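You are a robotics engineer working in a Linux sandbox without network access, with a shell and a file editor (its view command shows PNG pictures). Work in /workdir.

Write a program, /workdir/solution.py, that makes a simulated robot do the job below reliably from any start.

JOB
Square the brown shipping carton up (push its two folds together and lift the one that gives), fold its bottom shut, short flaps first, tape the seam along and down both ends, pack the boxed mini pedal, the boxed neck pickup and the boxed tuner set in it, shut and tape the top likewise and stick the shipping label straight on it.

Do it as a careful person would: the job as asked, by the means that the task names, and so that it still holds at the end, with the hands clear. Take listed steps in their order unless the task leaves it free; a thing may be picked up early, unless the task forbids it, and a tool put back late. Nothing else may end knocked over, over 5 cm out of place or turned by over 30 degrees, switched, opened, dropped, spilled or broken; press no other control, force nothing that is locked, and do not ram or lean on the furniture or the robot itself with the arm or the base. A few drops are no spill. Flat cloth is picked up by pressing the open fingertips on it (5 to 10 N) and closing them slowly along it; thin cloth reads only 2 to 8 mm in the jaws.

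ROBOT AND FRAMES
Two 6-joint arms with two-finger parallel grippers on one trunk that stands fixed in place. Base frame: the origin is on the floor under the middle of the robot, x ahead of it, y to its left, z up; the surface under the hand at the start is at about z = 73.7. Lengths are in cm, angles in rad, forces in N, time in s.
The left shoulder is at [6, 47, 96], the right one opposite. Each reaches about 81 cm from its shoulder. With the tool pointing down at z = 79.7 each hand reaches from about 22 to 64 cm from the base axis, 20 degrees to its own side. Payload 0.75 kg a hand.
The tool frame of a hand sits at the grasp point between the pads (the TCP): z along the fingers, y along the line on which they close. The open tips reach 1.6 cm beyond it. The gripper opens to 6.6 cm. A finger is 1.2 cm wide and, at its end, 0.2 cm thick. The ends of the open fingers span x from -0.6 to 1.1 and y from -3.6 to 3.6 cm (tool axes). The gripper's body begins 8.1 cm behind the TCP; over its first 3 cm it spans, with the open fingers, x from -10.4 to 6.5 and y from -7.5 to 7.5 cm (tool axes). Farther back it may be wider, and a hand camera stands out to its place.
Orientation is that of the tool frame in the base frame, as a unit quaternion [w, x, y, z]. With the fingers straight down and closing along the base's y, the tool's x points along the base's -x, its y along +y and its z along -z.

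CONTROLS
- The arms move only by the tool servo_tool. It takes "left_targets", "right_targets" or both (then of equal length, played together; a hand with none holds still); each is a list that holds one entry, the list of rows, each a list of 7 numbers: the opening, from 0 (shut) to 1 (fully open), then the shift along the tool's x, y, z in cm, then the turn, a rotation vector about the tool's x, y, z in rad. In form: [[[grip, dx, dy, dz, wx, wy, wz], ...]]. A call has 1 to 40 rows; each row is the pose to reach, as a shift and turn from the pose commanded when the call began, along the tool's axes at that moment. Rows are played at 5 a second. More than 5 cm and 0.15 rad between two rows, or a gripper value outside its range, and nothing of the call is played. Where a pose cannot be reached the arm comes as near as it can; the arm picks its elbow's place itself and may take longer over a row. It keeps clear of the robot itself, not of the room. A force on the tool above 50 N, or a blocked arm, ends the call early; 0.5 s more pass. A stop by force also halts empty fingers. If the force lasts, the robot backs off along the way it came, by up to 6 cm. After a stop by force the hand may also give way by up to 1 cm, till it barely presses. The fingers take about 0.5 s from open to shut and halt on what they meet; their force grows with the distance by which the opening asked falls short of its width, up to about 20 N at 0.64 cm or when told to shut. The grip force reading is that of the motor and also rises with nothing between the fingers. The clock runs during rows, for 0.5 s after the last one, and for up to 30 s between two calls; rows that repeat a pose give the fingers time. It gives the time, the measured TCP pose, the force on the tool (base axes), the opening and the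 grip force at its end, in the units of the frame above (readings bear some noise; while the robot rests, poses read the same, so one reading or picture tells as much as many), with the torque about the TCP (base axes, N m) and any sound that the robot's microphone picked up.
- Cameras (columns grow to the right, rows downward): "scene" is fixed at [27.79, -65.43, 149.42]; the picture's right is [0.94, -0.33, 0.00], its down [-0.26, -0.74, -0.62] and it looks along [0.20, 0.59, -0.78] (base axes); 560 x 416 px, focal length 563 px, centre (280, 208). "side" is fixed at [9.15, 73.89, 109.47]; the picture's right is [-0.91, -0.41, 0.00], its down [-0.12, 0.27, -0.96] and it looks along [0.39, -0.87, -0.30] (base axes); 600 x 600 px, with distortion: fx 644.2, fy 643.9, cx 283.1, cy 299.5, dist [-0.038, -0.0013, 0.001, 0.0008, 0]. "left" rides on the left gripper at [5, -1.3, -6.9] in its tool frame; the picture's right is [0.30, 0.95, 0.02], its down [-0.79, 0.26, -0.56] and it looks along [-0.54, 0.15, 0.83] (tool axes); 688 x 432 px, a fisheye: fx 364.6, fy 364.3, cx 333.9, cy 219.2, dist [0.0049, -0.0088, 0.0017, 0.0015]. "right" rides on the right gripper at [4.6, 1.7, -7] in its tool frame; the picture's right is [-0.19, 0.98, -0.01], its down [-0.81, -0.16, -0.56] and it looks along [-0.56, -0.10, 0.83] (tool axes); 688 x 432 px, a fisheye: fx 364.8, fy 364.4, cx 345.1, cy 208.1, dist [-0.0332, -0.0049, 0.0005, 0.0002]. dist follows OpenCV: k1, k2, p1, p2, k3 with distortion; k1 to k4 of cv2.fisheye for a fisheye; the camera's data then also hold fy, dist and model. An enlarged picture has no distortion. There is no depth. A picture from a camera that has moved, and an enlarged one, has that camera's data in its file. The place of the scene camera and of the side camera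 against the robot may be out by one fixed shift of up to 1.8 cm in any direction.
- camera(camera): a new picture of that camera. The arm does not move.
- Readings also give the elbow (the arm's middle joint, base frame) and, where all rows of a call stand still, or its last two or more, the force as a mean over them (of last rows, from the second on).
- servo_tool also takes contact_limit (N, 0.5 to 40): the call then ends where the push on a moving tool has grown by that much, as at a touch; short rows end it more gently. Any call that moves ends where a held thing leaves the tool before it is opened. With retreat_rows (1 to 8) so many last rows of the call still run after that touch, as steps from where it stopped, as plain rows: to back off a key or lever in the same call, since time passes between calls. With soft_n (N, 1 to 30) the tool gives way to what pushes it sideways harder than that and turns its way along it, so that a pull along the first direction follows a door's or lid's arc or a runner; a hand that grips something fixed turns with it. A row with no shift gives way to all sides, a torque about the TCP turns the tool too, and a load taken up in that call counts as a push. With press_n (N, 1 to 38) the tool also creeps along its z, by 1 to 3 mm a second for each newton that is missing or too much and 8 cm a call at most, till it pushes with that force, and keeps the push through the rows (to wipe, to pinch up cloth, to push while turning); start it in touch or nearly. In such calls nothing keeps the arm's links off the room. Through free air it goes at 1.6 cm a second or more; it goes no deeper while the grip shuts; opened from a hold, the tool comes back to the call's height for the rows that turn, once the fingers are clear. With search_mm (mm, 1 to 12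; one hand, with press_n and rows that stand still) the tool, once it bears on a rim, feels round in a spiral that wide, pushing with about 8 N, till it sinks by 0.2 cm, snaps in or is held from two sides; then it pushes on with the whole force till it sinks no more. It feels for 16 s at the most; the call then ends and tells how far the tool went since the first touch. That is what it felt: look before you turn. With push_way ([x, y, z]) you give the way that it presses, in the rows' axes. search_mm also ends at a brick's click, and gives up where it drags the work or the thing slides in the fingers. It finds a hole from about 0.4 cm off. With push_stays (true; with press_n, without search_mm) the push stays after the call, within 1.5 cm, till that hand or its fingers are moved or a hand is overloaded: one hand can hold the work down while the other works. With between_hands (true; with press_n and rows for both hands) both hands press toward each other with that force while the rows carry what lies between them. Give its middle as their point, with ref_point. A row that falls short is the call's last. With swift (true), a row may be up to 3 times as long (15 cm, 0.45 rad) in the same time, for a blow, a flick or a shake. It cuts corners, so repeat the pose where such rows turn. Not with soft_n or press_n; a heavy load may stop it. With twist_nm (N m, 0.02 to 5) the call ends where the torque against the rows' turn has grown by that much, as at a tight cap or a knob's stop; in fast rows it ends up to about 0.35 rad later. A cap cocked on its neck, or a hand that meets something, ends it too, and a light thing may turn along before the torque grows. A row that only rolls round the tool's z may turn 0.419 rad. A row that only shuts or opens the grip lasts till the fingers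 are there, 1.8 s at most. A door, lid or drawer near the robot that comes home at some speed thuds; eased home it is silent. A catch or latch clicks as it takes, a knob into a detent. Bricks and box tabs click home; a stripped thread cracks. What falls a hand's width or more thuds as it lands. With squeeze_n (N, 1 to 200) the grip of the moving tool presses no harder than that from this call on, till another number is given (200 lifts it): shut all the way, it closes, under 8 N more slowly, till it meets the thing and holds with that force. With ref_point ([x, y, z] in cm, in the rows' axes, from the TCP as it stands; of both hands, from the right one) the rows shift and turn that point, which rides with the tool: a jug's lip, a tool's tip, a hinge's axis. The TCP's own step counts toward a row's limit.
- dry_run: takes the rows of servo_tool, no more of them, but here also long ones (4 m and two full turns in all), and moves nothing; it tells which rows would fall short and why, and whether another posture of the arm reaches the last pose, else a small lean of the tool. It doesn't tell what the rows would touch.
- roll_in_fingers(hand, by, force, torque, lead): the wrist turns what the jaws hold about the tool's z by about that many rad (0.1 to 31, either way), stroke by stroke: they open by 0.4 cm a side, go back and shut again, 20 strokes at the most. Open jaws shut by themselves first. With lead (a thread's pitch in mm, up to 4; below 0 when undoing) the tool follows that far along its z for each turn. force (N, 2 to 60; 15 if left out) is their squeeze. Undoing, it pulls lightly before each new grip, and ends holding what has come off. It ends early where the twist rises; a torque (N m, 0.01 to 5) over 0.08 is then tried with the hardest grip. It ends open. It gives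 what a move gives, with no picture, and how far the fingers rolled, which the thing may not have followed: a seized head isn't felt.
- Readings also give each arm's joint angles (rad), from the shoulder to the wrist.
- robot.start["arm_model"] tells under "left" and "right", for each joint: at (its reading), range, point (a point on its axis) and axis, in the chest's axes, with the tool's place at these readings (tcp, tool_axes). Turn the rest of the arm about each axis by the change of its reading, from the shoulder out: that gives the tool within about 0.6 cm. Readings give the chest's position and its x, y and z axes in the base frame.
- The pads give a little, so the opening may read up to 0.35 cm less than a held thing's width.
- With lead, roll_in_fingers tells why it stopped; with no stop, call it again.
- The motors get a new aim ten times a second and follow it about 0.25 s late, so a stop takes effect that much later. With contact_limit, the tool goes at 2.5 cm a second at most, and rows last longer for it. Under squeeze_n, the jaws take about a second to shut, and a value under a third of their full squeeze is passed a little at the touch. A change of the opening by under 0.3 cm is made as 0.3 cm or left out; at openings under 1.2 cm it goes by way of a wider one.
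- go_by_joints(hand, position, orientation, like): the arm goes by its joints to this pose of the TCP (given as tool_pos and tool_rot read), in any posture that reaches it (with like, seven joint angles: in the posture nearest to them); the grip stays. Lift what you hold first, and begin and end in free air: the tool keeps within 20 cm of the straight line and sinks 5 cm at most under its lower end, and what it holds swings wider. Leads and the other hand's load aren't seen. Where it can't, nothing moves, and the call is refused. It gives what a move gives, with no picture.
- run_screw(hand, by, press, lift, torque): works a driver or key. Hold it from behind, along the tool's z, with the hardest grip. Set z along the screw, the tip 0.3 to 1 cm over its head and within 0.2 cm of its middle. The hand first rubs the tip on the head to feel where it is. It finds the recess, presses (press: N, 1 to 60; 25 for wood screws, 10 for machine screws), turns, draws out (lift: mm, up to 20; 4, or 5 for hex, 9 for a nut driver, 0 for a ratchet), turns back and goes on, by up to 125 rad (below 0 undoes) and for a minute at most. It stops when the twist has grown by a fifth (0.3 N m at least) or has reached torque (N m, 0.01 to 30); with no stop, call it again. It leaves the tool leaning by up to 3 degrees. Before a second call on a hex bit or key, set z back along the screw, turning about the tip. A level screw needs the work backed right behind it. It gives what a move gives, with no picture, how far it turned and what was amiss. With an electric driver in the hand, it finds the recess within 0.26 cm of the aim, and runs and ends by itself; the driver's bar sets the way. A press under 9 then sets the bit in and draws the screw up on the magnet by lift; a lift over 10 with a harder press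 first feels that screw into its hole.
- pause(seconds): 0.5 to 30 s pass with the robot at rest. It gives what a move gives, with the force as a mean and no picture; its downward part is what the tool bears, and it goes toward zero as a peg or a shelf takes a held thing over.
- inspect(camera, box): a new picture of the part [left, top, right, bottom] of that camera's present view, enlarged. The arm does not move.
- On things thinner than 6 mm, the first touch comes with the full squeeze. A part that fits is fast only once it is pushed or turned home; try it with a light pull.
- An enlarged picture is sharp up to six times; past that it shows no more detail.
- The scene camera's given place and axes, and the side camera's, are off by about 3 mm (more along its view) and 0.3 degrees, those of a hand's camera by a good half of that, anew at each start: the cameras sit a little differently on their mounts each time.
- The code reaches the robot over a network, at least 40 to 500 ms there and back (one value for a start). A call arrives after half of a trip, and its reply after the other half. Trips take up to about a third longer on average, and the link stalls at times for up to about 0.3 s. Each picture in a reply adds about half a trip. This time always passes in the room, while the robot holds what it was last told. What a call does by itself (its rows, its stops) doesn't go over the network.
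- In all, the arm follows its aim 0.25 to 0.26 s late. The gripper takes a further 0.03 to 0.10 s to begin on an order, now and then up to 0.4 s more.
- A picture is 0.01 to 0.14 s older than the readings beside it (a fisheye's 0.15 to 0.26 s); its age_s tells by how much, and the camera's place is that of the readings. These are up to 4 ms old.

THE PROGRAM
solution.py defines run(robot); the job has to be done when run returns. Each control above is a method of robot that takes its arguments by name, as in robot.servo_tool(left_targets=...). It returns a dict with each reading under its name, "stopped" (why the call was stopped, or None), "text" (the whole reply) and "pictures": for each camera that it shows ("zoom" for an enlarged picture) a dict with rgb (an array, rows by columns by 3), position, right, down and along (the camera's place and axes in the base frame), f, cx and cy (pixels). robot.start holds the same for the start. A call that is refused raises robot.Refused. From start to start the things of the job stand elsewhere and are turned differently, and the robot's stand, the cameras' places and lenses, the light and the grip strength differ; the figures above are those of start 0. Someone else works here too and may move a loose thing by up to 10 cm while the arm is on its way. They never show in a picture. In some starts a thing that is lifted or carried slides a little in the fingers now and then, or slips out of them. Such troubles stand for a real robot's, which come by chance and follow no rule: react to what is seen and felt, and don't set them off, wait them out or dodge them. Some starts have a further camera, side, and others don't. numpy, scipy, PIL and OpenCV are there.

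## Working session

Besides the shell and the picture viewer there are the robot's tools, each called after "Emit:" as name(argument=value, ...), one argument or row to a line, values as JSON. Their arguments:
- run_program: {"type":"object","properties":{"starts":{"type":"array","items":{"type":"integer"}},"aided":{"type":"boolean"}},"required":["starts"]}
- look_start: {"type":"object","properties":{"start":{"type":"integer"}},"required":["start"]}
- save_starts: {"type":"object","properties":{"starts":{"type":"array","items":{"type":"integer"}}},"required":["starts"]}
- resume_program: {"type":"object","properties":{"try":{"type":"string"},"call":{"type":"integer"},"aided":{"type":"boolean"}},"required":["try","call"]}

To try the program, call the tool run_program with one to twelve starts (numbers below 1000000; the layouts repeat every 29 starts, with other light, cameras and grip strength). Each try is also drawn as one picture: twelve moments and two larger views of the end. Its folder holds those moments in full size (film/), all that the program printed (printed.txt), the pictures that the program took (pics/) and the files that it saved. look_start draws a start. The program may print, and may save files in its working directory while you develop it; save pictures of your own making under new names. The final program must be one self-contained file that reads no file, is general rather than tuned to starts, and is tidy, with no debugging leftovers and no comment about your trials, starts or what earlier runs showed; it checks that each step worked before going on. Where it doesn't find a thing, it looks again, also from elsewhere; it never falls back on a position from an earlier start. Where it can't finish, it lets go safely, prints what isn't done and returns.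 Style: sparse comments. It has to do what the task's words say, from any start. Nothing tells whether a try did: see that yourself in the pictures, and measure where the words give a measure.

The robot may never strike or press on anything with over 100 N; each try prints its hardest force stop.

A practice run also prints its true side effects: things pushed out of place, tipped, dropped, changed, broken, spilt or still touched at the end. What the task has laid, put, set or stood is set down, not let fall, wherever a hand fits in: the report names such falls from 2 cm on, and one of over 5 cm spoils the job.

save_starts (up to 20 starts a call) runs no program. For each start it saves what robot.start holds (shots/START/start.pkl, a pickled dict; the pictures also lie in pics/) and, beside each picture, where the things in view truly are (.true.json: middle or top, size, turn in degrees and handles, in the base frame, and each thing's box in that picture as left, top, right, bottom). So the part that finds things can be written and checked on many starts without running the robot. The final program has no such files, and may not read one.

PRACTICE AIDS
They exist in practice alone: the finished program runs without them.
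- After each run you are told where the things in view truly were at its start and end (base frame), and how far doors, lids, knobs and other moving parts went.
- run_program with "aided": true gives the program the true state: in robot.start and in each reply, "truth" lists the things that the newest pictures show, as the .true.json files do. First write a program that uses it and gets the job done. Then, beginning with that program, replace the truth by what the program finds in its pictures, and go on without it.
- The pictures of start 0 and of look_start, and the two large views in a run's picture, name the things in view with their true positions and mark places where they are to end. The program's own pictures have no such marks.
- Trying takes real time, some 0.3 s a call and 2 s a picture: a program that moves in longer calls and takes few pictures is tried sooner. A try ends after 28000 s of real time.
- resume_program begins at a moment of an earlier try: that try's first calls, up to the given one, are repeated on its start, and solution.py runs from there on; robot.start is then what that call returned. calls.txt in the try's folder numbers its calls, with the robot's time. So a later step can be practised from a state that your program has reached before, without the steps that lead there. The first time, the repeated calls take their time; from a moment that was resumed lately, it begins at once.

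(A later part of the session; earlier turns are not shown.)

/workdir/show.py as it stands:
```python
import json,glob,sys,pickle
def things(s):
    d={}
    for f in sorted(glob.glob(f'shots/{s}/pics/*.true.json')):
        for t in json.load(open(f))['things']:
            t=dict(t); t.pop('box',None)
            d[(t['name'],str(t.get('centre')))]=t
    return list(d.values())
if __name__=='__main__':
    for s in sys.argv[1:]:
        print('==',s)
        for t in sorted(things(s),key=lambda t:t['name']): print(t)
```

View /workdir/m.png

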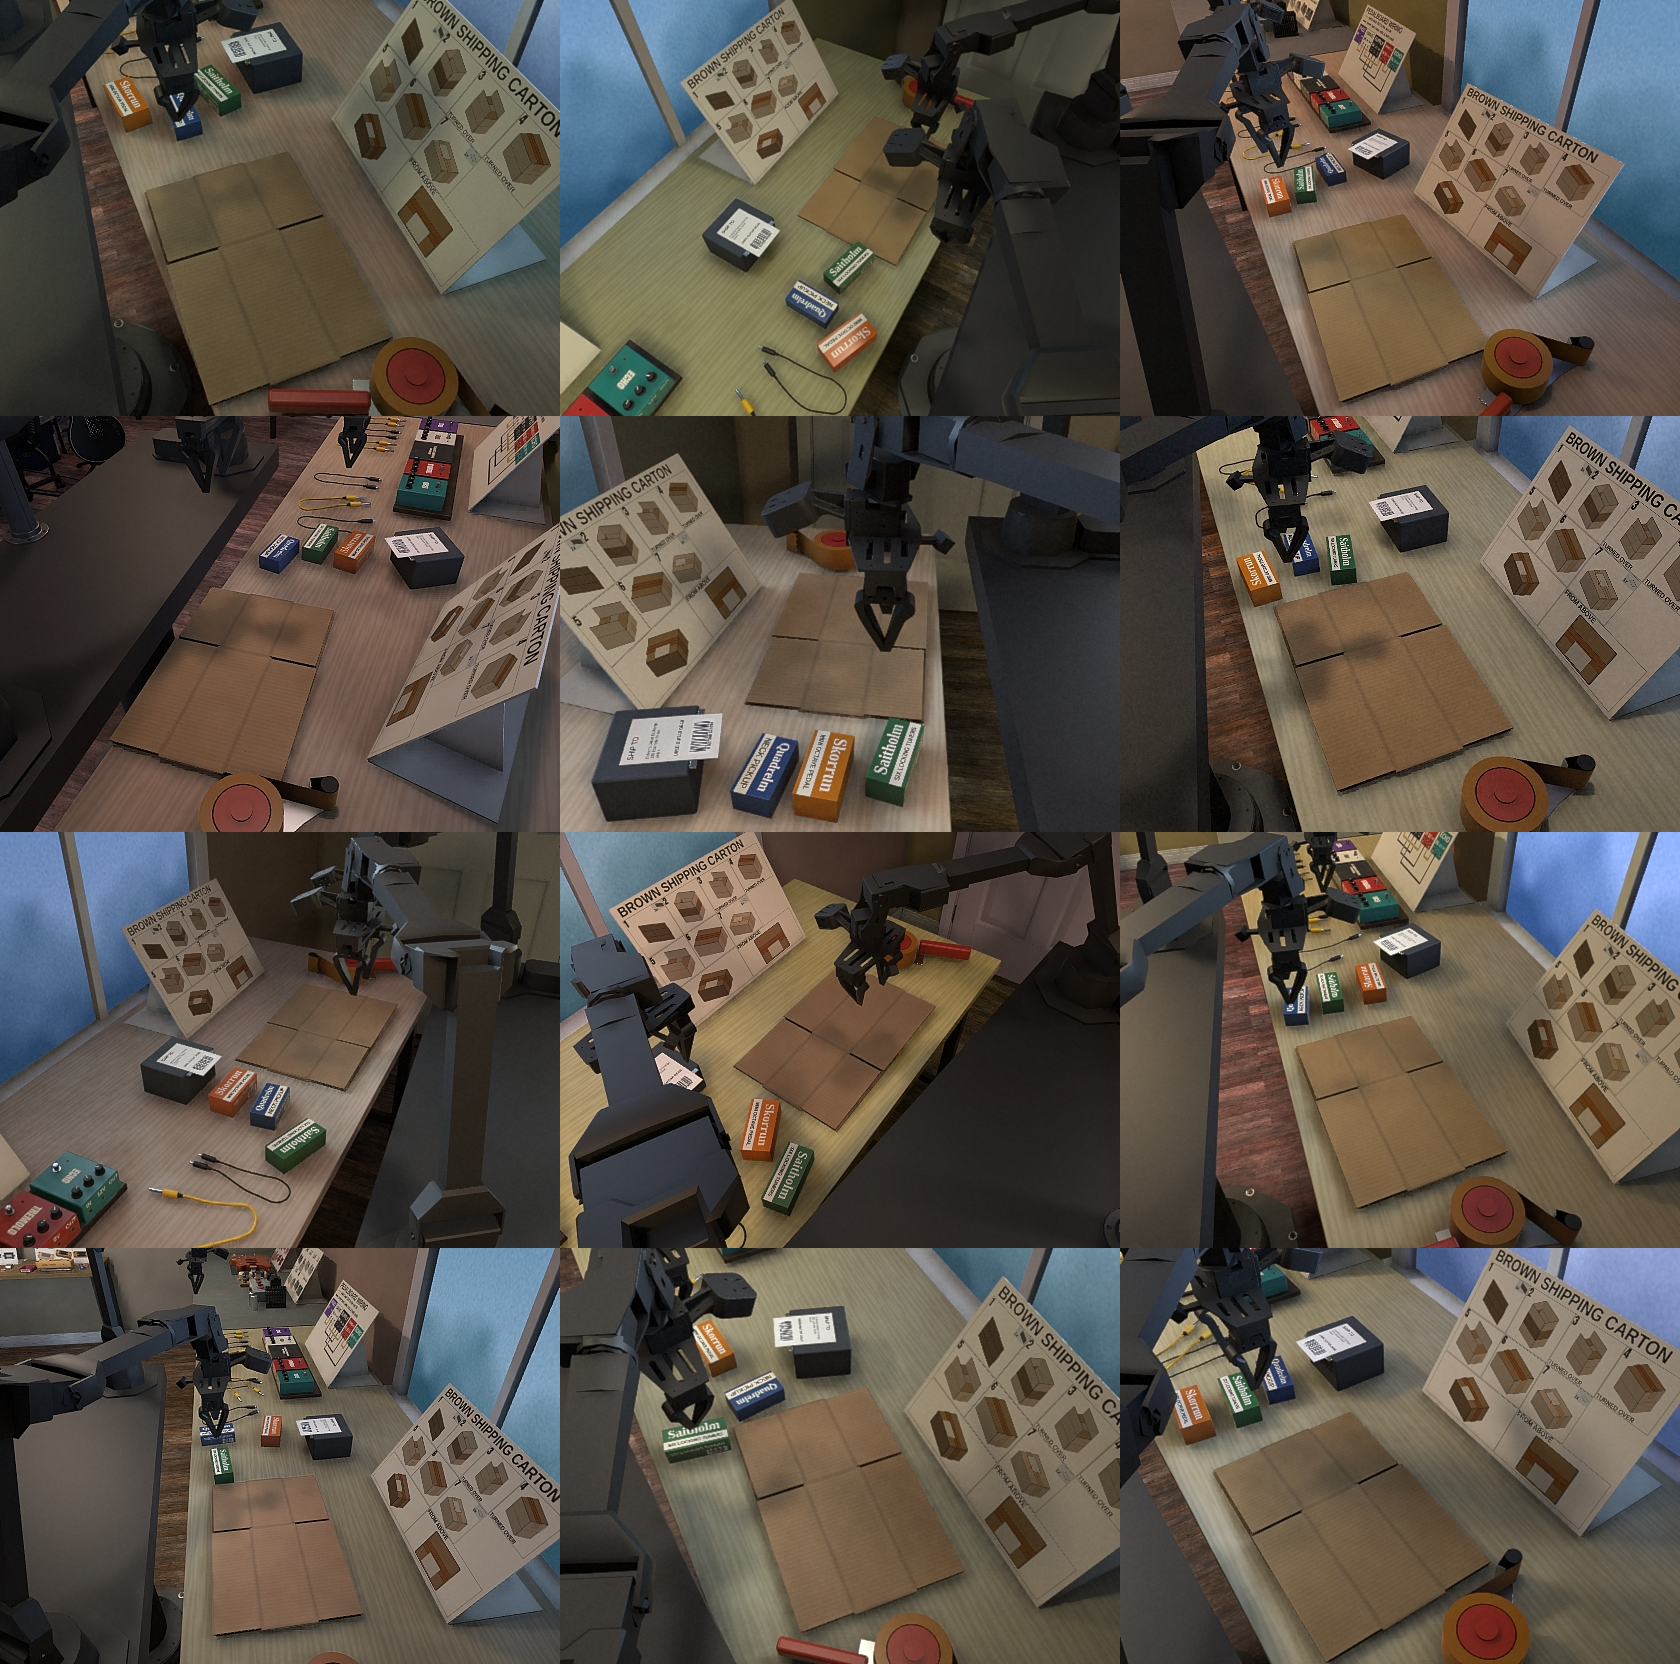

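```bash
cd /workdir; python3 - <<'E'
from show import things
import pickle
names=set()
for s in range(20):
    T=things(s)
    for t in T: names.add(t['name'])
print(names)
for s in range(20):
    T=things(s)
    d=pickle.load(open(f'shots/{s}/start.pkl','rb'))
    print('==',s, list(d['pictures']), d['left_tool_pos'], d['right_tool_pos'],d['chest position'])
    for t in sorted(T,key=lambda t:t['name']):
        if 'tape' in t['name'] or 'inside' in t['name'] or 'label' in t['name']:
            print('   ',{k:v for k,v in t.items()})
E
```

```text
{'brown shipping carton left bottom flap', 'boxed neck pickup', 'brown shipping carton front top flap', 'patch lead', 'power plug', 'boxed mini pedal', 'brown shipping carton back wall', 'brown shipping carton right bottom flap', 'label feeder', 'brown shipping carton back top flap', 'brown shipping carton front bottom flap', 'power lead', 'brown shipping carton left wall', 'brown shipping carton right top flap', 'shipping label', 'brown shipping carton inside', 'brown shipping carton back bottom flap', 'brown shipping carton', 'brown shipping carton right wall', 'boxed tuner set', 'brown shipping carton left top flap', 'patch plug'}
== 0 ['scene', 'right', 'left', 'side'] [41.33, 24.15, 99.09] [34.62, -6.27, 99.56] [-0.02, 0.02, 95.99]
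    {'name': 'brown shipping carton inside', 'top': [36.1, -9.2, 82.6], 'size': [22.8, 15.8], 'yaw': -88.0}
    {'name': 'label feeder', 'centre': [57.4, 27.3, 77.5], 'size': [12.0, 11.8, 7.5], 'yaw': -87.0, 'tilt': 0, 'foot_top_z': [73.7, 81.2]}
    {'name': 'shipping label', 'centre': [54.8, 27.2, 81.2], 'size': [7.6, 11.4, 0.0], 'yaw': -87.0, 'tilt': 0, 'foot_top_z': [81.2, 81.3]}
== 1 ['scene', 'right', 'left', 'side'] [26.52, 11.48, 107.78] [37.97, -17.01, 97.79] [0.0, 0.0, 95.99]
    {'name': 'brown shipping carton inside', 'top': [42.6, -8.6, 82.6], 'size': [22.8, 15.8], 'yaw': -94.0}
    {'name': 'shipping label', 'centre': [65.6, 14.4, 81.3], 'size': [7.6, 11.4, 0.0], 'yaw': -94.0, 'tilt': 0, 'foot_top_z': [81.2, 81.3]}
== 2 ['scene', 'right', 'left', 'side'] [30.25, 18.32, 107.54] [27.67, -7.68, 104.88] [-0.0, 0.03, 96.0]
    {'name': 'brown shipping carton inside', 'top': [38.2, -10.1, 82.6], 'size': [22.8, 15.8], 'yaw': -100.0}
    {'name': 'shipping label', 'centre': [61.8, 20.1, 81.3], 'size': [7.6, 11.4, 0.0], 'yaw': -74.0, 'tilt': 0, 'foot_top_z': [81.2, 81.3]}
== 3 ['scene', 'right', 'left', 'side'] [43.59, 25.28, 98.72] [27.72, -7.96, 107.31] [-0.01, 0.01, 95.99]
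    {'name': 'brown shipping carton inside', 'top': [28.2, -7.9, 83.2], 'size': [22.8, 15.8], 'yaw': -90.0}
    {'name': 'label feeder', 'centre': [62.0, 23.2, 78.1], 'size': [12.0, 11.8, 7.5], 'yaw': -62.0, 'tilt': 0, 'foot_top_z': [74.3, 81.8]}
    {'name': 'shipping label', 'centre': [59.7, 22.0, 81.8], 'size': [7.6, 11.4, 0.0], 'yaw': -62.0, 'tilt': 0, 'foot_top_z': [81.8, 81.9]}
== 4 ['scene', 'right', 'left', 'side'] [34.42, 7.33, 99.25] [36.06, -20.96, 103.57] [-0.02, 0.01, 96.02]
    {'name': 'brown shipping carton inside', 'top': [36.3, -17.6, 82.0], 'size': [22.8, 15.8], 'yaw': -92.0}
    {'name': 'shipping label', 'centre': [59.3, 8.2, 80.6], 'size': [7.6, 11.4, 0.0], 'yaw': -78.0, 'tilt': 0, 'foot_top_z': [80.6, 80.7]}
== 5 ['scene', 'right', 'left', 'side'] [35.49, 21.95, 102.96] [33.8, -9.91, 99.28] [0.01, -0.01, 95.99]
    {'name': 'brown shipping carton inside', 'top': [39.8, -5.0, 82.3], 'size': [22.8, 15.8], 'yaw': -84.0}
    {'name': 'shipping label', 'centre': [58.5, 21.7, 81.0], 'size': [7.6, 11.4, 0.0], 'yaw': -84.0, 'tilt': 0, 'foot_top_z': [80.9, 81.1]}
== 6 ['scene', 'right', 'left', 'side'] [26.98, 10.36, 107.13] [32.13, -14.52, 103.31] [-0.01, 0.02, 96.01]
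    {'name': 'brown shipping carton inside', 'top': [39.0, -14.5, 81.9], 'size': [22.8, 15.8], 'yaw': -95.0}
    {'name': 'shipping label', 'centre': [62.4, 8.2, 80.6], 'size': [7.6, 11.4, 0.0], 'yaw': -95.0, 'tilt': 0, 'foot_top_z': [80.5, 80.7]}
== 7 ['scene', 'right', 'left', 'side'] [43.33, 31.38, 101.44] [34.6, -6.08, 95.87] [0.01, 0.01, 96.0]
    {'name': 'brown shipping carton inside', 'top': [37.8, 0.9, 83.5], 'size': [22.8, 15.8], 'yaw': -84.0}
    {'name': 'shipping label', 'centre': [56.7, 27.4, 82.2], 'size': [7.6, 11.4, 0.0], 'yaw': -84.0, 'tilt': 0, 'foot_top_z': [82.1, 82.2]}
== 8 ['scene', 'right', 'left', 'side'] [44.17, 33.49, 98.65] [33.97, -9.44, 101.95] [-0.0, 0.0, 96.0]
    {'name': 'brown shipping carton inside', 'top': [43.2, -4.0, 83.1], 'size': [22.8, 15.8], 'yaw': -81.0}
    {'name': 'label feeder', 'centre': [64.0, 32.5, 78.0], 'size': [12.0, 11.8, 7.5], 'yaw': -68.0, 'tilt': 0, 'foot_top_z': [74.2, 81.7]}
    {'name': 'shipping label', 'centre': [61.6, 31.5, 81.7], 'size': [7.6, 11.4, 0.0], 'yaw': -68.0, 'tilt': 0, 'foot_top_z': [81.7, 81.8]}
== 9 ['scene', 'right', 'left', 'side'] [32.66, 71.72, 105.42] [33.35, -11.19, 101.26] [-0.01, 0.01, 95.99]
    {'name': 'brown shipping carton inside', 'top': [38.9, -11.8, 83.3], 'size': [22.8, 15.8], 'yaw': -93.0}
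    {'name': 'shipping label', 'centre': [61.5, 11.6, 81.9], 'size': [7.6, 11.4, 0.0], 'yaw': -93.0, 'tilt': 0, 'foot_top_z': [81.9, 82.0]}
== 10 ['scene', 'right', 'left', 'side'] [32.72, 13.14, 102.54] [26.45, -11.47, 108.4] [-0.0, -0.0, 96.0]
    {'name': 'brown shipping carton inside', 'top': [42.0, -6.5, 83.6], 'size': [22.8, 15.8], 'yaw': -100.0}
    {'name': 'label feeder', 'centre': [58.1, 14.2, 78.5], 'size': [12.0, 11.8, 7.5], 'yaw': -115.0, 'tilt': 0, 'foot_top_z': [74.7, 82.2]}
    {'name': 'shipping label', 'centre': [55.7, 15.3, 82.3], 'size': [7.6, 11.4, 0.0], 'yaw': -115.0, 'tilt': 0, 'foot_top_z': [82.2, 82.3]}
== 11 ['scene', 'right', 'left', 'side'] [31.69, 15.53, 103.58] [33.22, -11.74, 104.34] [0.01, 0.01, 96.01]
    {'name': 'brown shipping carton inside', 'top': [36.9, -8.5, 83.2], 'size': [22.8, 15.8], 'yaw': -92.0}
    {'name': 'shipping label', 'centre': [59.2, 15.2, 81.9], 'size': [7.6, 11.4, 0.0], 'yaw': -92.0, 'tilt': 0, 'foot_top_z': [81.8, 82.0]}
== 12 ['scene', 'right', 'left', 'side'] [40.42, 23.7, 101.9] [34.51, -6.93, 102.9] [0.01, 0.0, 96.0]
    {'name': 'brown shipping carton inside', 'top': [44.1, -2.8, 83.0], 'size': [22.8, 15.8], 'yaw': -96.0}
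    {'name': 'shipping label', 'centre': [68.0, 16.0, 81.7], 'size': [7.6, 11.4, 0.0], 'yaw': -67.0, 'tilt': 0, 'foot_top_z': [81.6, 81.8]}
== 13 ['scene', 'right', 'left', 'side'] [30.77, 17.39, 108.18] [31.98, -14.88, 106.43] [-0.0, -0.01, 96.0]
    {'name': 'brown shipping carton inside', 'top': [40.2, -10.8, 83.8], 'size': [22.8, 15.8], 'yaw': -96.0}
    {'name': 'shipping label', 'centre': [67.2, 19.6, 82.5], 'size': [7.6, 11.4, 0.0], 'yaw': -118.0, 'tilt': 0, 'foot_top_z': [82.4, 82.5]}
== 14 ['scene', 'right', 'left', 'side'] [31.52, 15.99, 103.74] [32.38, -13.88, 103.5] [-0.01, -0.01, 96.01]
    {'name': 'brown shipping carton inside', 'top': [40.6, -12.4, 82.8], 'size': [22.8, 15.8], 'yaw': -71.0}
    {'name': 'label feeder', 'centre': [54.5, 21.2, 77.7], 'size': [12.0, 11.8, 7.5], 'yaw': -85.0, 'tilt': 0, 'foot_top_z': [74.0, 81.5]}
    {'name': 'shipping label', 'centre': [51.9, 20.9, 81.5], 'size': [7.6, 11.4, 0.0], 'yaw': -85.0, 'tilt': 0, 'foot_top_z': [81.4, 81.6]}
== 15 ['scene', 'right', 'left', 'side'] [37.31, 18.5, 102.17] [28.35, -5.04, 105.64] [-0.0, 0.0, 96.0]
    {'name': 'brown shipping carton inside', 'top': [43.6, -5.3, 82.2], 'size': [22.8, 15.8], 'yaw': -98.0}
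    {'name': 'label feeder', 'centre': [67.4, 20.6, 77.1], 'size': [12.0, 11.8, 7.5], 'yaw': -107.0, 'tilt': 0, 'foot_top_z': [73.4, 80.9]}
    {'name': 'shipping label', 'centre': [64.9, 21.4, 80.9], 'size': [7.6, 11.4, 0.0], 'yaw': -107.0, 'tilt': 0, 'foot_top_z': [80.8, 81.0]}
== 16 ['scene', 'right', 'left', 'side'] [36.36, 20.63, 103.49] [27.13, -9.82, 106.65] [0.0, -0.01, 96.0]
    {'name': 'brown shipping carton inside', 'top': [44.0, -3.1, 83.0], 'size': [22.8, 15.8], 'yaw': -94.0}
    {'name': 'shipping label', 'centre': [67.7, 13.5, 81.6], 'size': [7.6, 11.4, 0.0], 'yaw': -100.0, 'tilt': 0, 'foot_top_z': [81.6, 81.7]}
== 17 ['scene', 'right', 'left', 'side'] [32.37, 14.1, 100.35] [31.94, -14.98, 102.2] [-0.0, -0.02, 95.99]
    {'name': 'brown shipping carton inside', 'top': [40.9, -8.8, 83.0], 'size': [22.8, 15.8], 'yaw': -87.0}
    {'name': 'label feeder', 'centre': [59.5, 15.3, 77.9], 'size': [12.0, 11.8, 7.5], 'yaw': -52.0, 'tilt': 0, 'foot_top_z': [74.1, 81.6]}
    {'name': 'shipping label', 'centre': [57.5, 13.7, 81.6], 'size': [7.6, 11.4, 0.0], 'yaw': -52.0, 'tilt': 0, 'foot_top_z': [81.6, 81.7]}
== 18 ['scene', 'right', 'left', 'side'] [35.04, 22.7, 104.82] [27.71, -7.9, 105.77] [-0.0, -0.01, 96.02]
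    {'name': 'brown shipping carton inside', 'top': [37.8, -0.1, 82.7], 'size': [22.8, 15.8], 'yaw': -104.0}
    {'name': 'shipping label', 'centre': [67.7, 20.9, 81.4], 'size': [7.6, 11.4, 0.0], 'yaw': -128.0, 'tilt': 0, 'foot_top_z': [81.3, 81.5]}
== 19 ['scene', 'right', 'left', 'side'] [41.3, 27.1, 101.38] [33.42, -11.19, 104.83] [0.0, -0.0, 96.0]
    {'name': 'brown shipping carton inside', 'top': [41.3, -3.9, 82.5], 'size': [22.8, 15.8], 'yaw': -83.0}
    {'name': 'label feeder', 'centre': [62.3, 23.3, 77.4], 'size': [12.0, 11.8, 7.5], 'yaw': -83.0, 'tilt': 0, 'foot_top_z': [73.7, 81.2]}
    {'name': 'shipping label', 'centre': [59.7, 23.0, 81.2], 'size': [7.6, 11.4, 0.0], 'yaw': -83.0, 'tilt': 0, 'foot_top_z': [81.1, 81.3]}
```

```bash
cd /workdir; mkdir -p dev; cat > dev/base0.py <<'E'
import numpy as np, cv2
from scipy.spatial.transform import Rotation as Rot

def quat_R(q): return Rot.from_quat([q[1],q[2],q[3],q[0]]).as_matrix()
def Rz(a): return Rot.from_rotvec([0,0,a]).as_matrix()
def Ry(a): return Rot.from_rotvec([0,a,0]).as_matrix()
def Rx(a): return Rot.from_rotvec([a,0,0]).as_matrix()
DOWN=np.array([[-1.,0,0],[0,1,0],[0,0,-1]])
class B:
    def __init__(s,robot):
        s.r=robot; s.last=robot.start
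        s.p={h:np.array(s.last[h+'_tool_pos']) for h in('left','right')}
        s.R={h:quat_R(s.last[h+'_tool_rot']) for h in('left','right')}
        s.g={'left':1.,'right':1.}
    def move(s,h,p,R=None,g=None,step=3,**kw):
        p=np.array(p,float); R=s.R[h] if R is None else R
        g=s.g[h] if g is None else g
        d=s.R[h].T@(p-s.p[h]); w=Rot.from_matrix(s.R[h].T@R).as_rotvec()
        n=int(max(1,np.ceil(np.linalg.norm(d)/step),np.ceil(np.linalg.norm(w)/0.12)))
        rows=[[g,*(d*(i+1)/n),*(w*(i+1)/n)] for i in range(n)]
        rows=[[float(x) for x in r] for r in rows]
        s.last=s.r.servo_tool(**{h+'_targets':[rows]},**kw)
        s.p[h]=p; s.R[h]=R; s.g[h]=g
        return s.last
E
cat dev/base0.py > solution.py; cat >> solution.py <<'E'
def run(robot):
    b=B(robot)
    print([a for a in dir(robot) if not a.startswith('_')])
    r=robot.inspect(camera='side',box=[0,140,230,350])
    print(r.keys()); print(r['text'])
    print({k:(v if k!='rgb' else v.shape) for k,v in r['pictures']['zoom'].items()})
    r=b.move('right',[45,-20,105],Ry(-0.5)@DOWN)
    print(r.keys(), list(r['pictures'])); print(r['text'])
    r=robot.camera(camera='right')
    print(r.keys()); print(r['text'])
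    r=b.move('right',[32,-45,100],DOWN)
    print(r['text'])
    r=robot.camera(camera='right')
    for t in r['truth']: print(t)
    r=b.move('right',[36,-47,88],DOWN)
    print(r['text'])
    r=robot.camera(camera='right')
    for t in r['truth']: print(t)
E
```

```text
(no output)
```

Emit:
run_program(
  starts=[0],
  aided=true,
)

```text
start 0: the program ran to its end; ended at 7 s after 7 calls; force stops 0; side effects: none; picture: runs/002_start0/film.png
truly, at the start (base frame, cm): brown shipping carton middle [40.6, -9.1, 73.9], turned -88.0 degrees; boxed mini pedal middle [27.8, 24.4, 75.8], turned -79.0 degrees; brown shipping carton inside top [36.1, -9.2, 82.6], turned -88.0 degrees; boxed neck pickup middle [37.1, 18.2, 75.5], turned -86.0 degrees; boxed tuner set middle [45.3, 23.0, 75.6], turned -74.0 degrees; shipping label middle [54.8, 27.2, 81.2], turned -87.0 degrees; brown shipping carton left bottom flap middle [31.5, -5.8, 74.6], turned to 0.0 degrees (shut 90.0, open 0.0); power plug middle [43.6, 30.7, 74.2], turned -105.0 degrees; brown shipping carton left wall middle [40.5, -5.6, 74.6], turned to 2.0 degrees (shut 90.0, open 0.0); brown shipping carton front bottom flap middle [31.2, -9.4, 73.9], turned to 0.0 degrees (shut 90.0, open 0.0); label feeder middle [57.4, 27.3, 77.5], turned -87.0 degrees; power lead middle [35.0, 37.4, 74.0]; brown shipping carton left top flap middle [49.4, -5.3, 74.6], turned to 0.0 degrees (shut 90.0, open 0.0); brown shipping carton front top flap middle [49.9, -8.8, 73.9], turned to 0.0 degrees (shut 90.0, open 0.0); power plug middle [45.9, 42.8, 74.2], turned -71.0 degrees; brown shipping carton back bottom flap middle [31.7, -26.3, 74.9], turned to 0.0 degrees (shut 90.0, open 0.0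)
truly, at the end (base frame, cm): brown shipping carton middle [40.6, -9.1, 73.9], turned -88.0 degrees; boxed mini pedal middle [27.8, 24.4, 75.8], turned -79.0 degrees; brown shipping carton inside top [36.1, -9.2, 82.6], turned -88.0 degrees; boxed neck pickup middle [37.1, 18.2, 75.5], turned -86.0 degrees; boxed tuner set middle [45.3, 23.0, 75.6], turned -74.0 degrees; shipping label middle [54.8, 27.2, 81.2], turned -87.0 degrees; red tape gun middle [50.1, -44.4, 76.6], turned -20.0 degrees; brown shipping carton right bottom flap middle [32.2, -29.8, 74.2], turned to -0.0 degrees (shut 90.0, open 0.0); brown shipping carton right wall middle [41.2, -29.6, 74.2], turned to 2.0 degrees (shut 90.0, open 0.0); brown shipping carton back bottom flap middle [31.7, -26.3, 74.9], turned to 0.0 degrees (shut 90.0, open 0.0); brown shipping carton back wall middle [41.1, -26.0, 74.9], turned to 178.0 degrees (shut 90.0, open 0.0); power plug middle [43.6, 30.7, 74.2], turned -105.0 degrees; label feeder middle [57.4, 27.3, 77.5], turned -87.0 degrees; brown shipping carton back top flap middle [50.5, -25.8, 74.9], turned to 0.0 degrees (shut 90.0, open 0.0); power lead middle [35.0, 37.4, 74.0]; power plug middle [45.9, 42.8, 74.2], turned -71.0 degrees
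truly, parts that move: brown shipping carton left bottom flap turns from 90 (shut) to 0 (open) degrees: 0 at the start, 0 to 0 on the way, 0 at the end; brown shipping carton left wall turns from 90 (shut) to 0 (open) degrees: 2 at the start, 2 to 2 on the way, 2 at the end; brown shipping carton front bottom flap turns from 90 (shut) to 0 (open) degrees: 0 at the start, 0 to 0 on the way, 0 at the end; brown shipping carton left top flap turns from 90 (shut) to 0 (open) degrees: 0 at the start, 0 to 0 on the way, 0 at the end; brown shipping carton front top flap turns from 90 (shut) to 0 (open) degrees: 0 at the start, 0 to 0 on the way, 0 at the end; brown shipping carton back bottom flap turns from 90 (shut) to 0 (open) degrees: 0 at the start, 0 to 0 on the way, 0 at the end; brown shipping carton back wall turns from 90 (shut) to 0 (open) degrees: 178 at the start, 178 to 178 on the way, 178 at the end; brown shipping carton back top flap turns from 90 (shut) to 0 (open) degrees: 0 at the start, 0 to 0 on the way, 0 at the end
 75.8], 'size': [10.8, 5.5, 4.2], 'yaw': -79.0, 'tilt': 0, 'foot_top_z': [73.7, 77.9]}
{'name': 'brown shipping carton inside', 'top': [36.1, -9.2, 82.6], 'size': [22.8, 15.8], 'yaw': -88.0}
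{'name': 'boxed neck pickup', 'centre': [37.1, 18.2, 75.5], 'size': [10.0, 5.2, 3.6], 'yaw': -86.0, 'tilt': 0, 'foot_top_z': [73.7, 77.3]}
{'name': 'boxed tuner set', 'centre': [45.3, 23.0, 75.6], 'size': [11.2, 5.0, 3.8], 'yaw': -74.0, 'tilt': 0, 'foot_top_z': [73.7, 77.5]}
{'name': 'shipping label', 'centre': [54.8, 27.2, 81.2], 'size': [7.6, 11.4, 0.0], 'yaw': -87.0, 'tilt': 0, 'foot_top_z': [81.2, 81.3]}
{'name': 'red tape gun', 'centre': [50.1, -44.4, 76.6], 'size': [30.7, 12.5, 5.8], 'yaw': -20.0, 'tilt': 0, 'foot_top_z': [73.7, 79.5], 'handles': [[40.7, -42.8, 76.6]]}
{'name': 'brown shipping carton right bottom flap', 'centre': [32.2, -29.8, 74.2], 'handles': [[28.6, -27.2, 74.1]], 'moves': 'turns', 'axis': [-0.03, 1.0, -0.03], 'pivot': [36.5, -29.7, 74.2], 'now': -0.0, 'shut_open': [90.0, 0.0]}
{'name': 'brown shipping carton right wall', 'centre': [41.2, -29.6, 74.2], 'moves': 'turns', 'axis': [-1.0, -0.03, 0.0], 'pivot': [40.9, -21.1, 74.1], 'now': 2.0, 'shut_open': [90.0, 0.0]}
{'name': 'brown shipping carton back bottom flap', 'centre': [31.7, -26.3, 74.9], 'handles': [[28.3, -30.3, 74.9]], 'moves': 'turns', 'axis': [0.03, -1.0, 0.0], 'pivot': [36.0, -26.2, 74.9], 'now': 0.0, 'shut_open': [90.0, 0.0]}
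{'name': 'brown shipping carton back wall', 'centre': [41.1, -26.0, 74.9], 'moves': 'turns', 'axis': [-1.0, -0.03, 0.0], 'pivot': [41.4, -38.0, 74.7], 'now': 178.0, 'shut_open': [90.0, 0.0]}
{'name': 'power plug', 'centre': [43.6, 30.7, 74.2], 'size': [1.1, 1.1, 4.4], 'yaw': -105.0, 'tilt': 90, 'foot_top_z': [73.7, 74.8]}
{'name': 'brown shipping carton right top flap', 'centre': [50.2, -29.3, 74.2], 'handles': [[53.7, -29.2, 74.2]], 'moves': 'turns', 'axis': [0.03, -1.0, 0.03], 'pivot': [45.9, -29.4, 74.2], 'now': -0.0, 'shut_open': [90.0, 0.0]}
{'name': 'label feeder', 'centre': [57.4, 27.3, 77.5], 'size': [12.0, 11.8, 7.5], 'yaw': -87.0, 'tilt': 0, 'foot_top_z': [73.7, 81.2]}
{'name': 'brown shipping carton back top flap', 'centre': [50.5, -25.8, 74.9], 'handles': [[53.9, -25.7, 74.9]], 'moves': 'turns', 'axis': [-0.03, 1.0, 0.0], 'pivot': [46.1, -25.9, 74.9], 'now': 0.0, 'shut_open': [90.0, 0.0]}
{'name': 'power lead', 'centre': [35.0, 37.4, 74.0], 'corners': [[28.6, 36.5, 73.9], [41.7, 31.2, 74.2], [43.9, 42.1, 74.2], [29.2, 40.1, 73.9]], 'top_z': 74.3}
```

```bash
cd /workdir; ls -R runs/002_start0; cat runs/002_start0/calls.txt; grep -v "^{'name'" runs/002_start0/printed.txt | cut -c1-900 | head -60
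```

```text
runs/002_start0:
calls.txt
film
film.png
pics
printed.txt
solution.py

runs/002_start0/film:
00_0s.png
01_0s.png
02_0s.png
03_5s.png
04_5s.png
05_5s.png
06_5s.png
07_5s.png
08_5s.png
09_7s.png
10_7s.png
11_7s.png

runs/002_start0/pics:
000_left.json
000_left.png
000_right.json
000_right.png
000_scene.json
000_scene.png
000_side.json
000_side.png
001_zoom.json
001_zoom.png
003_right.json
003_right.png
006_right.json
006_right.png
008_right.json
008_right.png
1 0.1 s inspect
2 2.2 s servo_tool
3 2.3 s camera
4 5.1 s servo_tool
5 5.2 s camera
6 6.9 s servo_tool
7 7.0 s camera
['Refused', 'start']
dict_keys(['stopped', 'text', '2.57 times; it has an f, cx and cy of its own', 'truth', 'pictures'])
2.57 times; it has an f, cx and cy of its own
{'position': array([  9.15,  73.89, 109.47]), 'right': array([-0.9119, -0.4103,  0.    ]), 'down': array([-0.1213,  0.2696, -0.9553]), 'along': array([ 0.392 , -0.8712, -0.2956]), 'f': 1657.0, 'cx': 736.6, 'cy': 442.3, 'age_s': 0.071, 'rgb': (600, 600, 3)}
dict_keys(['stopped', 'text', 'clock', 'left_tool_pos', 'left_tool_rot', 'left_contact_force', 'left_moment', 'left_finger_gap', 'left_finger_force', 'left_joint angles', 'left_elbow', 'right_tool_pos', 'right_tool_rot', 'right_contact_force', 'right_moment', 'right_finger_gap', 'right_finger_force', 'right_joint angles', 'right_elbow', "right joints allow a turn about the tool's z of", 'chest position', 'chest axes', 'truth', 'pictures']) []
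clock: 2.2
left_tool_pos: [41.35, 24.18, 99.09]
left_tool_rot: [-0.006, 0.002, 1.0, 0.006]
left_contact_force: [-4.9, 2.4, -2.7]
left_moment: [-0.24, -0.17, 0.0]
left_finger_gap: 6.6
left_finger_force: 0.2
left_joint angles: [0.574, 0.236, 0.0, 1.492, -0.002, 1.431, 0.571]
left_elbow: [16.8, 40.01, 123.81]
right_tool_pos: [45.1, -19.92, 104.43]
right_tool_rot: [0.238, 0.003, 0.971, 0.002]
right_contact_force: [9.7, 10.4, 2.8]
right_moment: [-0.07, 0.25, -0.15]
right_finger_gap: 6.6
right_finger_force: 0.0
right_joint angles: [0.737, 0.152, 0.0, 1.506, -0.347, 1.138, 0.833]
right_elbow: [13.7, -39.99, 124.81]
right joints allow a turn about the tool's z of: [2.094, -3.84]
chest position: [-0.02, 0.02, 95.99]
chest axes: [[1.0, 0.0, 0.0], [0.0, 1.0, 0.0], [0.0, 0.0, 1.0]]
dict_keys(['stopped', 'text', 'taken', 'truth', 'pictures'])
taken
clock: 5.1
left_tool_pos: [41.35, 24.18, 99.09]
left_tool_rot: [-0.006, 0.002, 1.0, 0.006]
left_contact_force: [-4.4, 2.7, -2.7]
left_moment: [-0.24, -0.19, -0.03]
left_finger_gap: 6.6
left_finger_force: 0.0
left_joint angles: [0.574, 0.236, 0.0, 1.492, -0.002, 1.431, 0.571]
left_elbow: [16.8, 40.01, 123.81]
right_tool_pos: [31.92, -44.88, 99.84]
right_tool_rot: [0.001, 0.001, 1.0, 0.007]
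right_contact_force: [9.5, 2.7, 1.7]
right_moment: [-0.09, -0.32, -0.02]
right_finger_gap: 6.6
right_finger_force: 0.0
right_joint angles: [0.072, -0.304, 0.0, 2.096, 0.014, 1.347, 0.068]
right_elbow: [2.71, -47.22, 126.4]
right joints allow a turn about the tool's z of: [2.967, -2.967]
chest position: [-0.02, 0.02, 95.99]
chest axes: [[1.0, 0.0, 0.0], [0.0, 1.0, 0.0], [0.0, 0.0, 1.0]]
clock: 6.9
left_tool_pos: [41.35, 24.18, 99.09]
left_tool_rot: [-0.006, 0.002, 1.0, 0.006]
left_contact_force: [-4.2, 2.1, -2.3]
left_moment: [-0.22, -0.2, 0.0]
left_finger_gap: 6.6
left_finger_force: 0.2
left_joint angles: [0.574, 0.236, 0.0, 1.492, -0.002, 1.431, 0.571]
left_elbow: [16.8, 40.01, 123.81]
right_tool_pos: [35.97, -46.71, 88.23]
right_tool_rot: [0.004, 0.0, 1.0, 0.009]
right_contact_force: [1.7, 1.0, 4.6]
right_moment: [-0.08, 0.27, 0.03]
```

View /workdir/runs/002_start0/film.png

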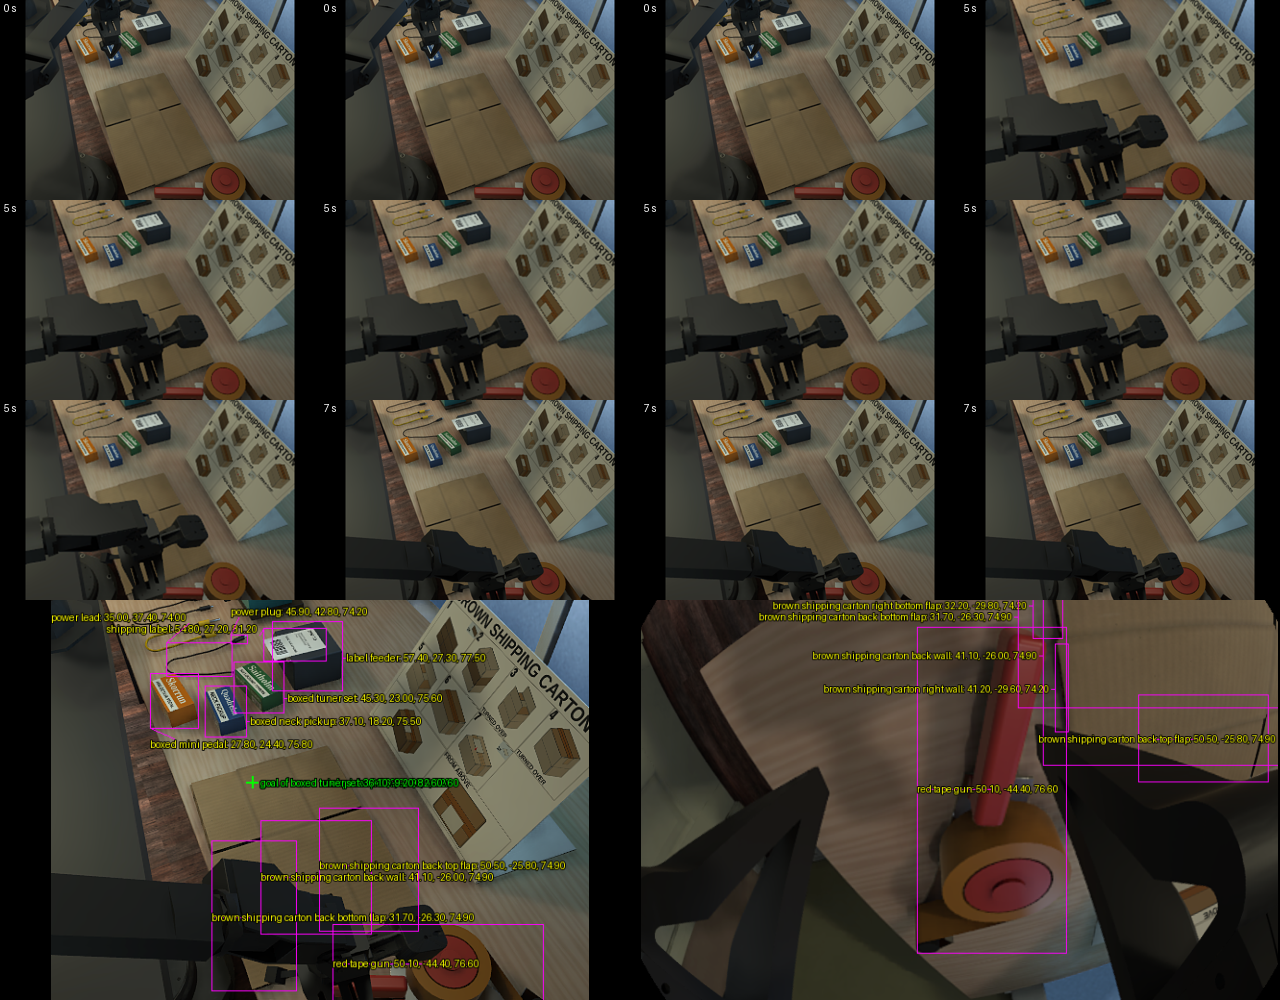

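```bash
cd /workdir; cat dev/base0.py > solution.py; cat >> solution.py <<'E'
def run(robot):
    b=B(robot)
    r=robot.inspect(camera='scene',box=[290,70,510,310])
    r=robot.inspect(camera='scene',box=[300,80,420,200])
    r=robot.inspect(camera='scene',box=[380,120,500,240])
    r=robot.inspect(camera='scene',box=[300,160,420,280])
    r=robot.inspect(camera='scene',box=[220,115,295,190])
    r=b.move('right',[50,-45,102],Ry(0.55)@DOWN)
    r=robot.camera(camera='right')
    r=robot.inspect(camera='right',box=[200,0,500,300])
    for t in r['truth']:
        if 'gun' in t['name']: print(t)
    r=b.move('right',[58,-48,95],Ry(0.3)@DOWN)
    r=robot.camera(camera='right')
    r=robot.inspect(camera='right',box=[200,0,500,300])
    r=b.move('right',[52,-50,90],Rz(1.4)@Ry(-0.4)@DOWN)
    r=robot.camera(camera='right')
    r=b.move('right',[52,-50,95],DOWN)
    r=b.move('right',[52,-45,90],Rz(-1.7)@Ry(-0.4)@DOWN)
    r=robot.camera(camera='right')
E
cat > dev/mont.py <<'E'
import sys
from PIL import Image
def mont(files,out='m.png',cols=3,h=None):
    ims=[Image.open(f).convert('RGB') for f in files]
    if h: ims=[i.resize((int(i.width*h/i.height),h),Image.LANCZOS) for i in ims]
    w=max(i.width for i in ims); hh=max(i.height for i in ims)
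    cols=min(cols,len(ims))
    W=Image.new('RGB',(w*cols,hh*((len(ims)+cols-1)//cols)))
    from PIL import ImageDraw
    d=ImageDraw.Draw(W)
    for k,m in enumerate(ims):
        W.paste(m,(w*(k%cols),hh*(k//cols))); d.text((w*(k%cols)+3,hh*(k//cols)+3),'/'.join(files[k].split('/')[-3:]).replace('pics/',''),fill=(255,255,0))
    W.save(out)
if __name__=='__main__':
    mont(sys.argv[3:],cols=int(sys.argv[1]),h=int(sys.argv[2]) or None)
E
```

```text
(no output)
```

Emit:
run_program(
  starts=[2],
  aided=true,
)

```text
start 2: the program ran to its end; ended at 16 s after 16 calls; force stops 0; side effects: none; picture: runs/003_start2/film.png
truly, at the start (base frame, cm): brown shipping carton middle [42.6, -10.9, 73.9], turned -100.0 degrees; boxed mini pedal middle [33.5, 19.7, 75.9], turned -99.0 degrees; brown shipping carton inside top [38.2, -10.1, 82.6], turned -100.0 degrees; boxed neck pickup middle [50.5, 23.7, 75.6], turned 85.0 degrees; boxed tuner set middle [41.8, 20.6, 75.7], turned 70.0 degrees; shipping label middle [61.8, 20.1, 81.3], turned -74.0 degrees; brown shipping carton left bottom flap middle [34.3, -5.8, 74.6], turned to 0.0 degrees (shut 90.0, open 0.0); brown shipping carton front bottom flap middle [33.3, -9.2, 73.9], turned to 0.0 degrees (shut 90.0, open 0.0); brown shipping carton left wall middle [43.2, -7.4, 74.6], turned to 2.0 degrees (shut 90.0, open 0.0); brown shipping carton back bottom flap middle [30.3, -25.9, 74.9], turned to 0.0 degrees (shut 90.0, open 0.0); brown shipping carton right bottom flap middle [30.0, -29.4, 74.2], turned to -0.0 degrees (shut 90.0, open 0.0); brown shipping carton back wall middle [39.5, -27.6, 74.9], turned to 178.0 degrees (shut 90.0, open 0.0); brown shipping carton left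 top flap middle [52.0, -9.1, 74.6], turned to 0.0 degrees (shut 90.0, open 0.0); brown shipping carton front top flap middle [51.8, -12.6, 73.9], turned to 0.0 degrees (shut 90.0, open 0.0); power lead middle [42.6, 35.1, 74.0]; brown shipping carton right wall middle [38.9, -31.1, 74.2], turned to 2.0 degrees (shut 90.0, open 0.0)
truly, at the end (base frame, cm): brown shipping carton middle [42.6, -10.9, 73.9], turned -100.0 degrees; boxed mini pedal middle [33.5, 19.7, 75.9], turned -99.0 degrees; brown shipping carton inside top [38.2, -10.1, 82.6], turned -100.0 degrees; boxed neck pickup middle [50.5, 23.7, 75.6], turned 85.0 degrees; boxed tuner set middle [41.8, 20.6, 75.7], turned 70.0 degrees; shipping label middle [61.8, 20.1, 81.3], turned -74.0 degrees; red tape gun middle [47.4, -48.8, 76.7], turned 10.0 degrees; brown shipping carton right top flap middle [47.7, -32.7, 74.2], turned to -0.0 degrees (shut 90.0, open 0.0); brown shipping carton back top flap middle [48.7, -29.3, 74.9], turned to 0.0 degrees (shut 90.0, open 0.0); brown shipping carton right wall middle [38.9, -31.1, 74.2], turned to 2.0 degrees (shut 90.0, open 0.0); brown shipping carton back wall middle [39.5, -27.6, 74.9], turned to 178.0 degrees (shut 90.0, open 0.0); brown shipping carton right bottom flap middle [30.0, -29.4, 74.2], turned to -0.0 degrees (shut 90.0, open 0.0); brown shipping carton back bottom flap middle [30.3, -25.9, 74.9], turned to 0.0 degrees (shut 90.0, open 0.0); brown shipping carton front top flap middle [51.8, -12.6, 73.9], turned to 0.0 degrees (shut 90.0, open 0.0); leaflet middle [74.8, -16.4, 87.0], turned -89.0 degrees; brown shipping carton left top flap middle [52.0, -9.1, 74.6], turned to 0.0 degrees (shut 90.0, open 0.0)
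truly, parts that move: brown shipping carton left bottom flap turns from 90 (shut) to 0 (open) degrees: 0 at the start, 0 to 0 on the way, 0 at the end; brown shipping carton front bottom flap turns from 90 (shut) to 0 (open) degrees: 0 at the start, 0 to 0 on the way, 0 at the end; brown shipping carton left wall turns from 90 (shut) to 0 (open) degrees: 2 at the start, 2 to 2 on the way, 2 at the end; brown shipping carton back bottom flap turns from 90 (shut) to 0 (open) degrees: 0 at the start, 0 to 0 on the way, 0 at the end; brown shipping carton right bottom flap turns from 90 (shut) to 0 (open) degrees: -0 at the start, -0 to -0 on the way, -0 at the end; brown shipping carton back wall turns from 90 (shut) to 0 (open) degrees: 178 at the start, 178 to 178 on the way, 178 at the end; brown shipping carton left top flap turns from 90 (shut) to 0 (open) degrees: 0 at the start, 0 to 0 on the way, 0 at the end; brown shipping carton front top flap turns from 90 (shut) to 0 (open) degrees: 0 at the start, 0 to 0 on the way, 0 at the end
{'name': 'red tape gun', 'centre': [47.4, -48.8, 76.7], 'size': [30.7, 12.5, 5.8], 'yaw': 10.0, 'tilt': 0, 'foot_top_z': [73.8, 79.6], 'handles': [[38.5, -52.2, 76.7]]}
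```

```bash
cd /workdir; ls runs/003_start2/pics/*.png; P=runs/003_start2/pics; python3 dev/mont.py 3 0 $P/002_zoom.png $P/003_zoom.png $P/004_zoom.png; cp m.png m1.png; python3 dev/mont.py 3 432 $(ls $P/*.png | tail -n 7)
```

```text
runs/003_start2/pics/000_left.png
runs/003_start2/pics/000_right.png
runs/003_start2/pics/000_scene.png
runs/003_start2/pics/000_side.png
runs/003_start2/pics/001_zoom.png
runs/003_start2/pics/002_zoom.png
runs/003_start2/pics/003_zoom.png
runs/003_start2/pics/004_zoom.png
runs/003_start2/pics/005_zoom.png
runs/003_start2/pics/007_right.png
runs/003_start2/pics/008_zoom.png
runs/003_start2/pics/011_right.png
runs/003_start2/pics/012_zoom.png
runs/003_start2/pics/014_right.png
runs/003_start2/pics/018_right.png
```

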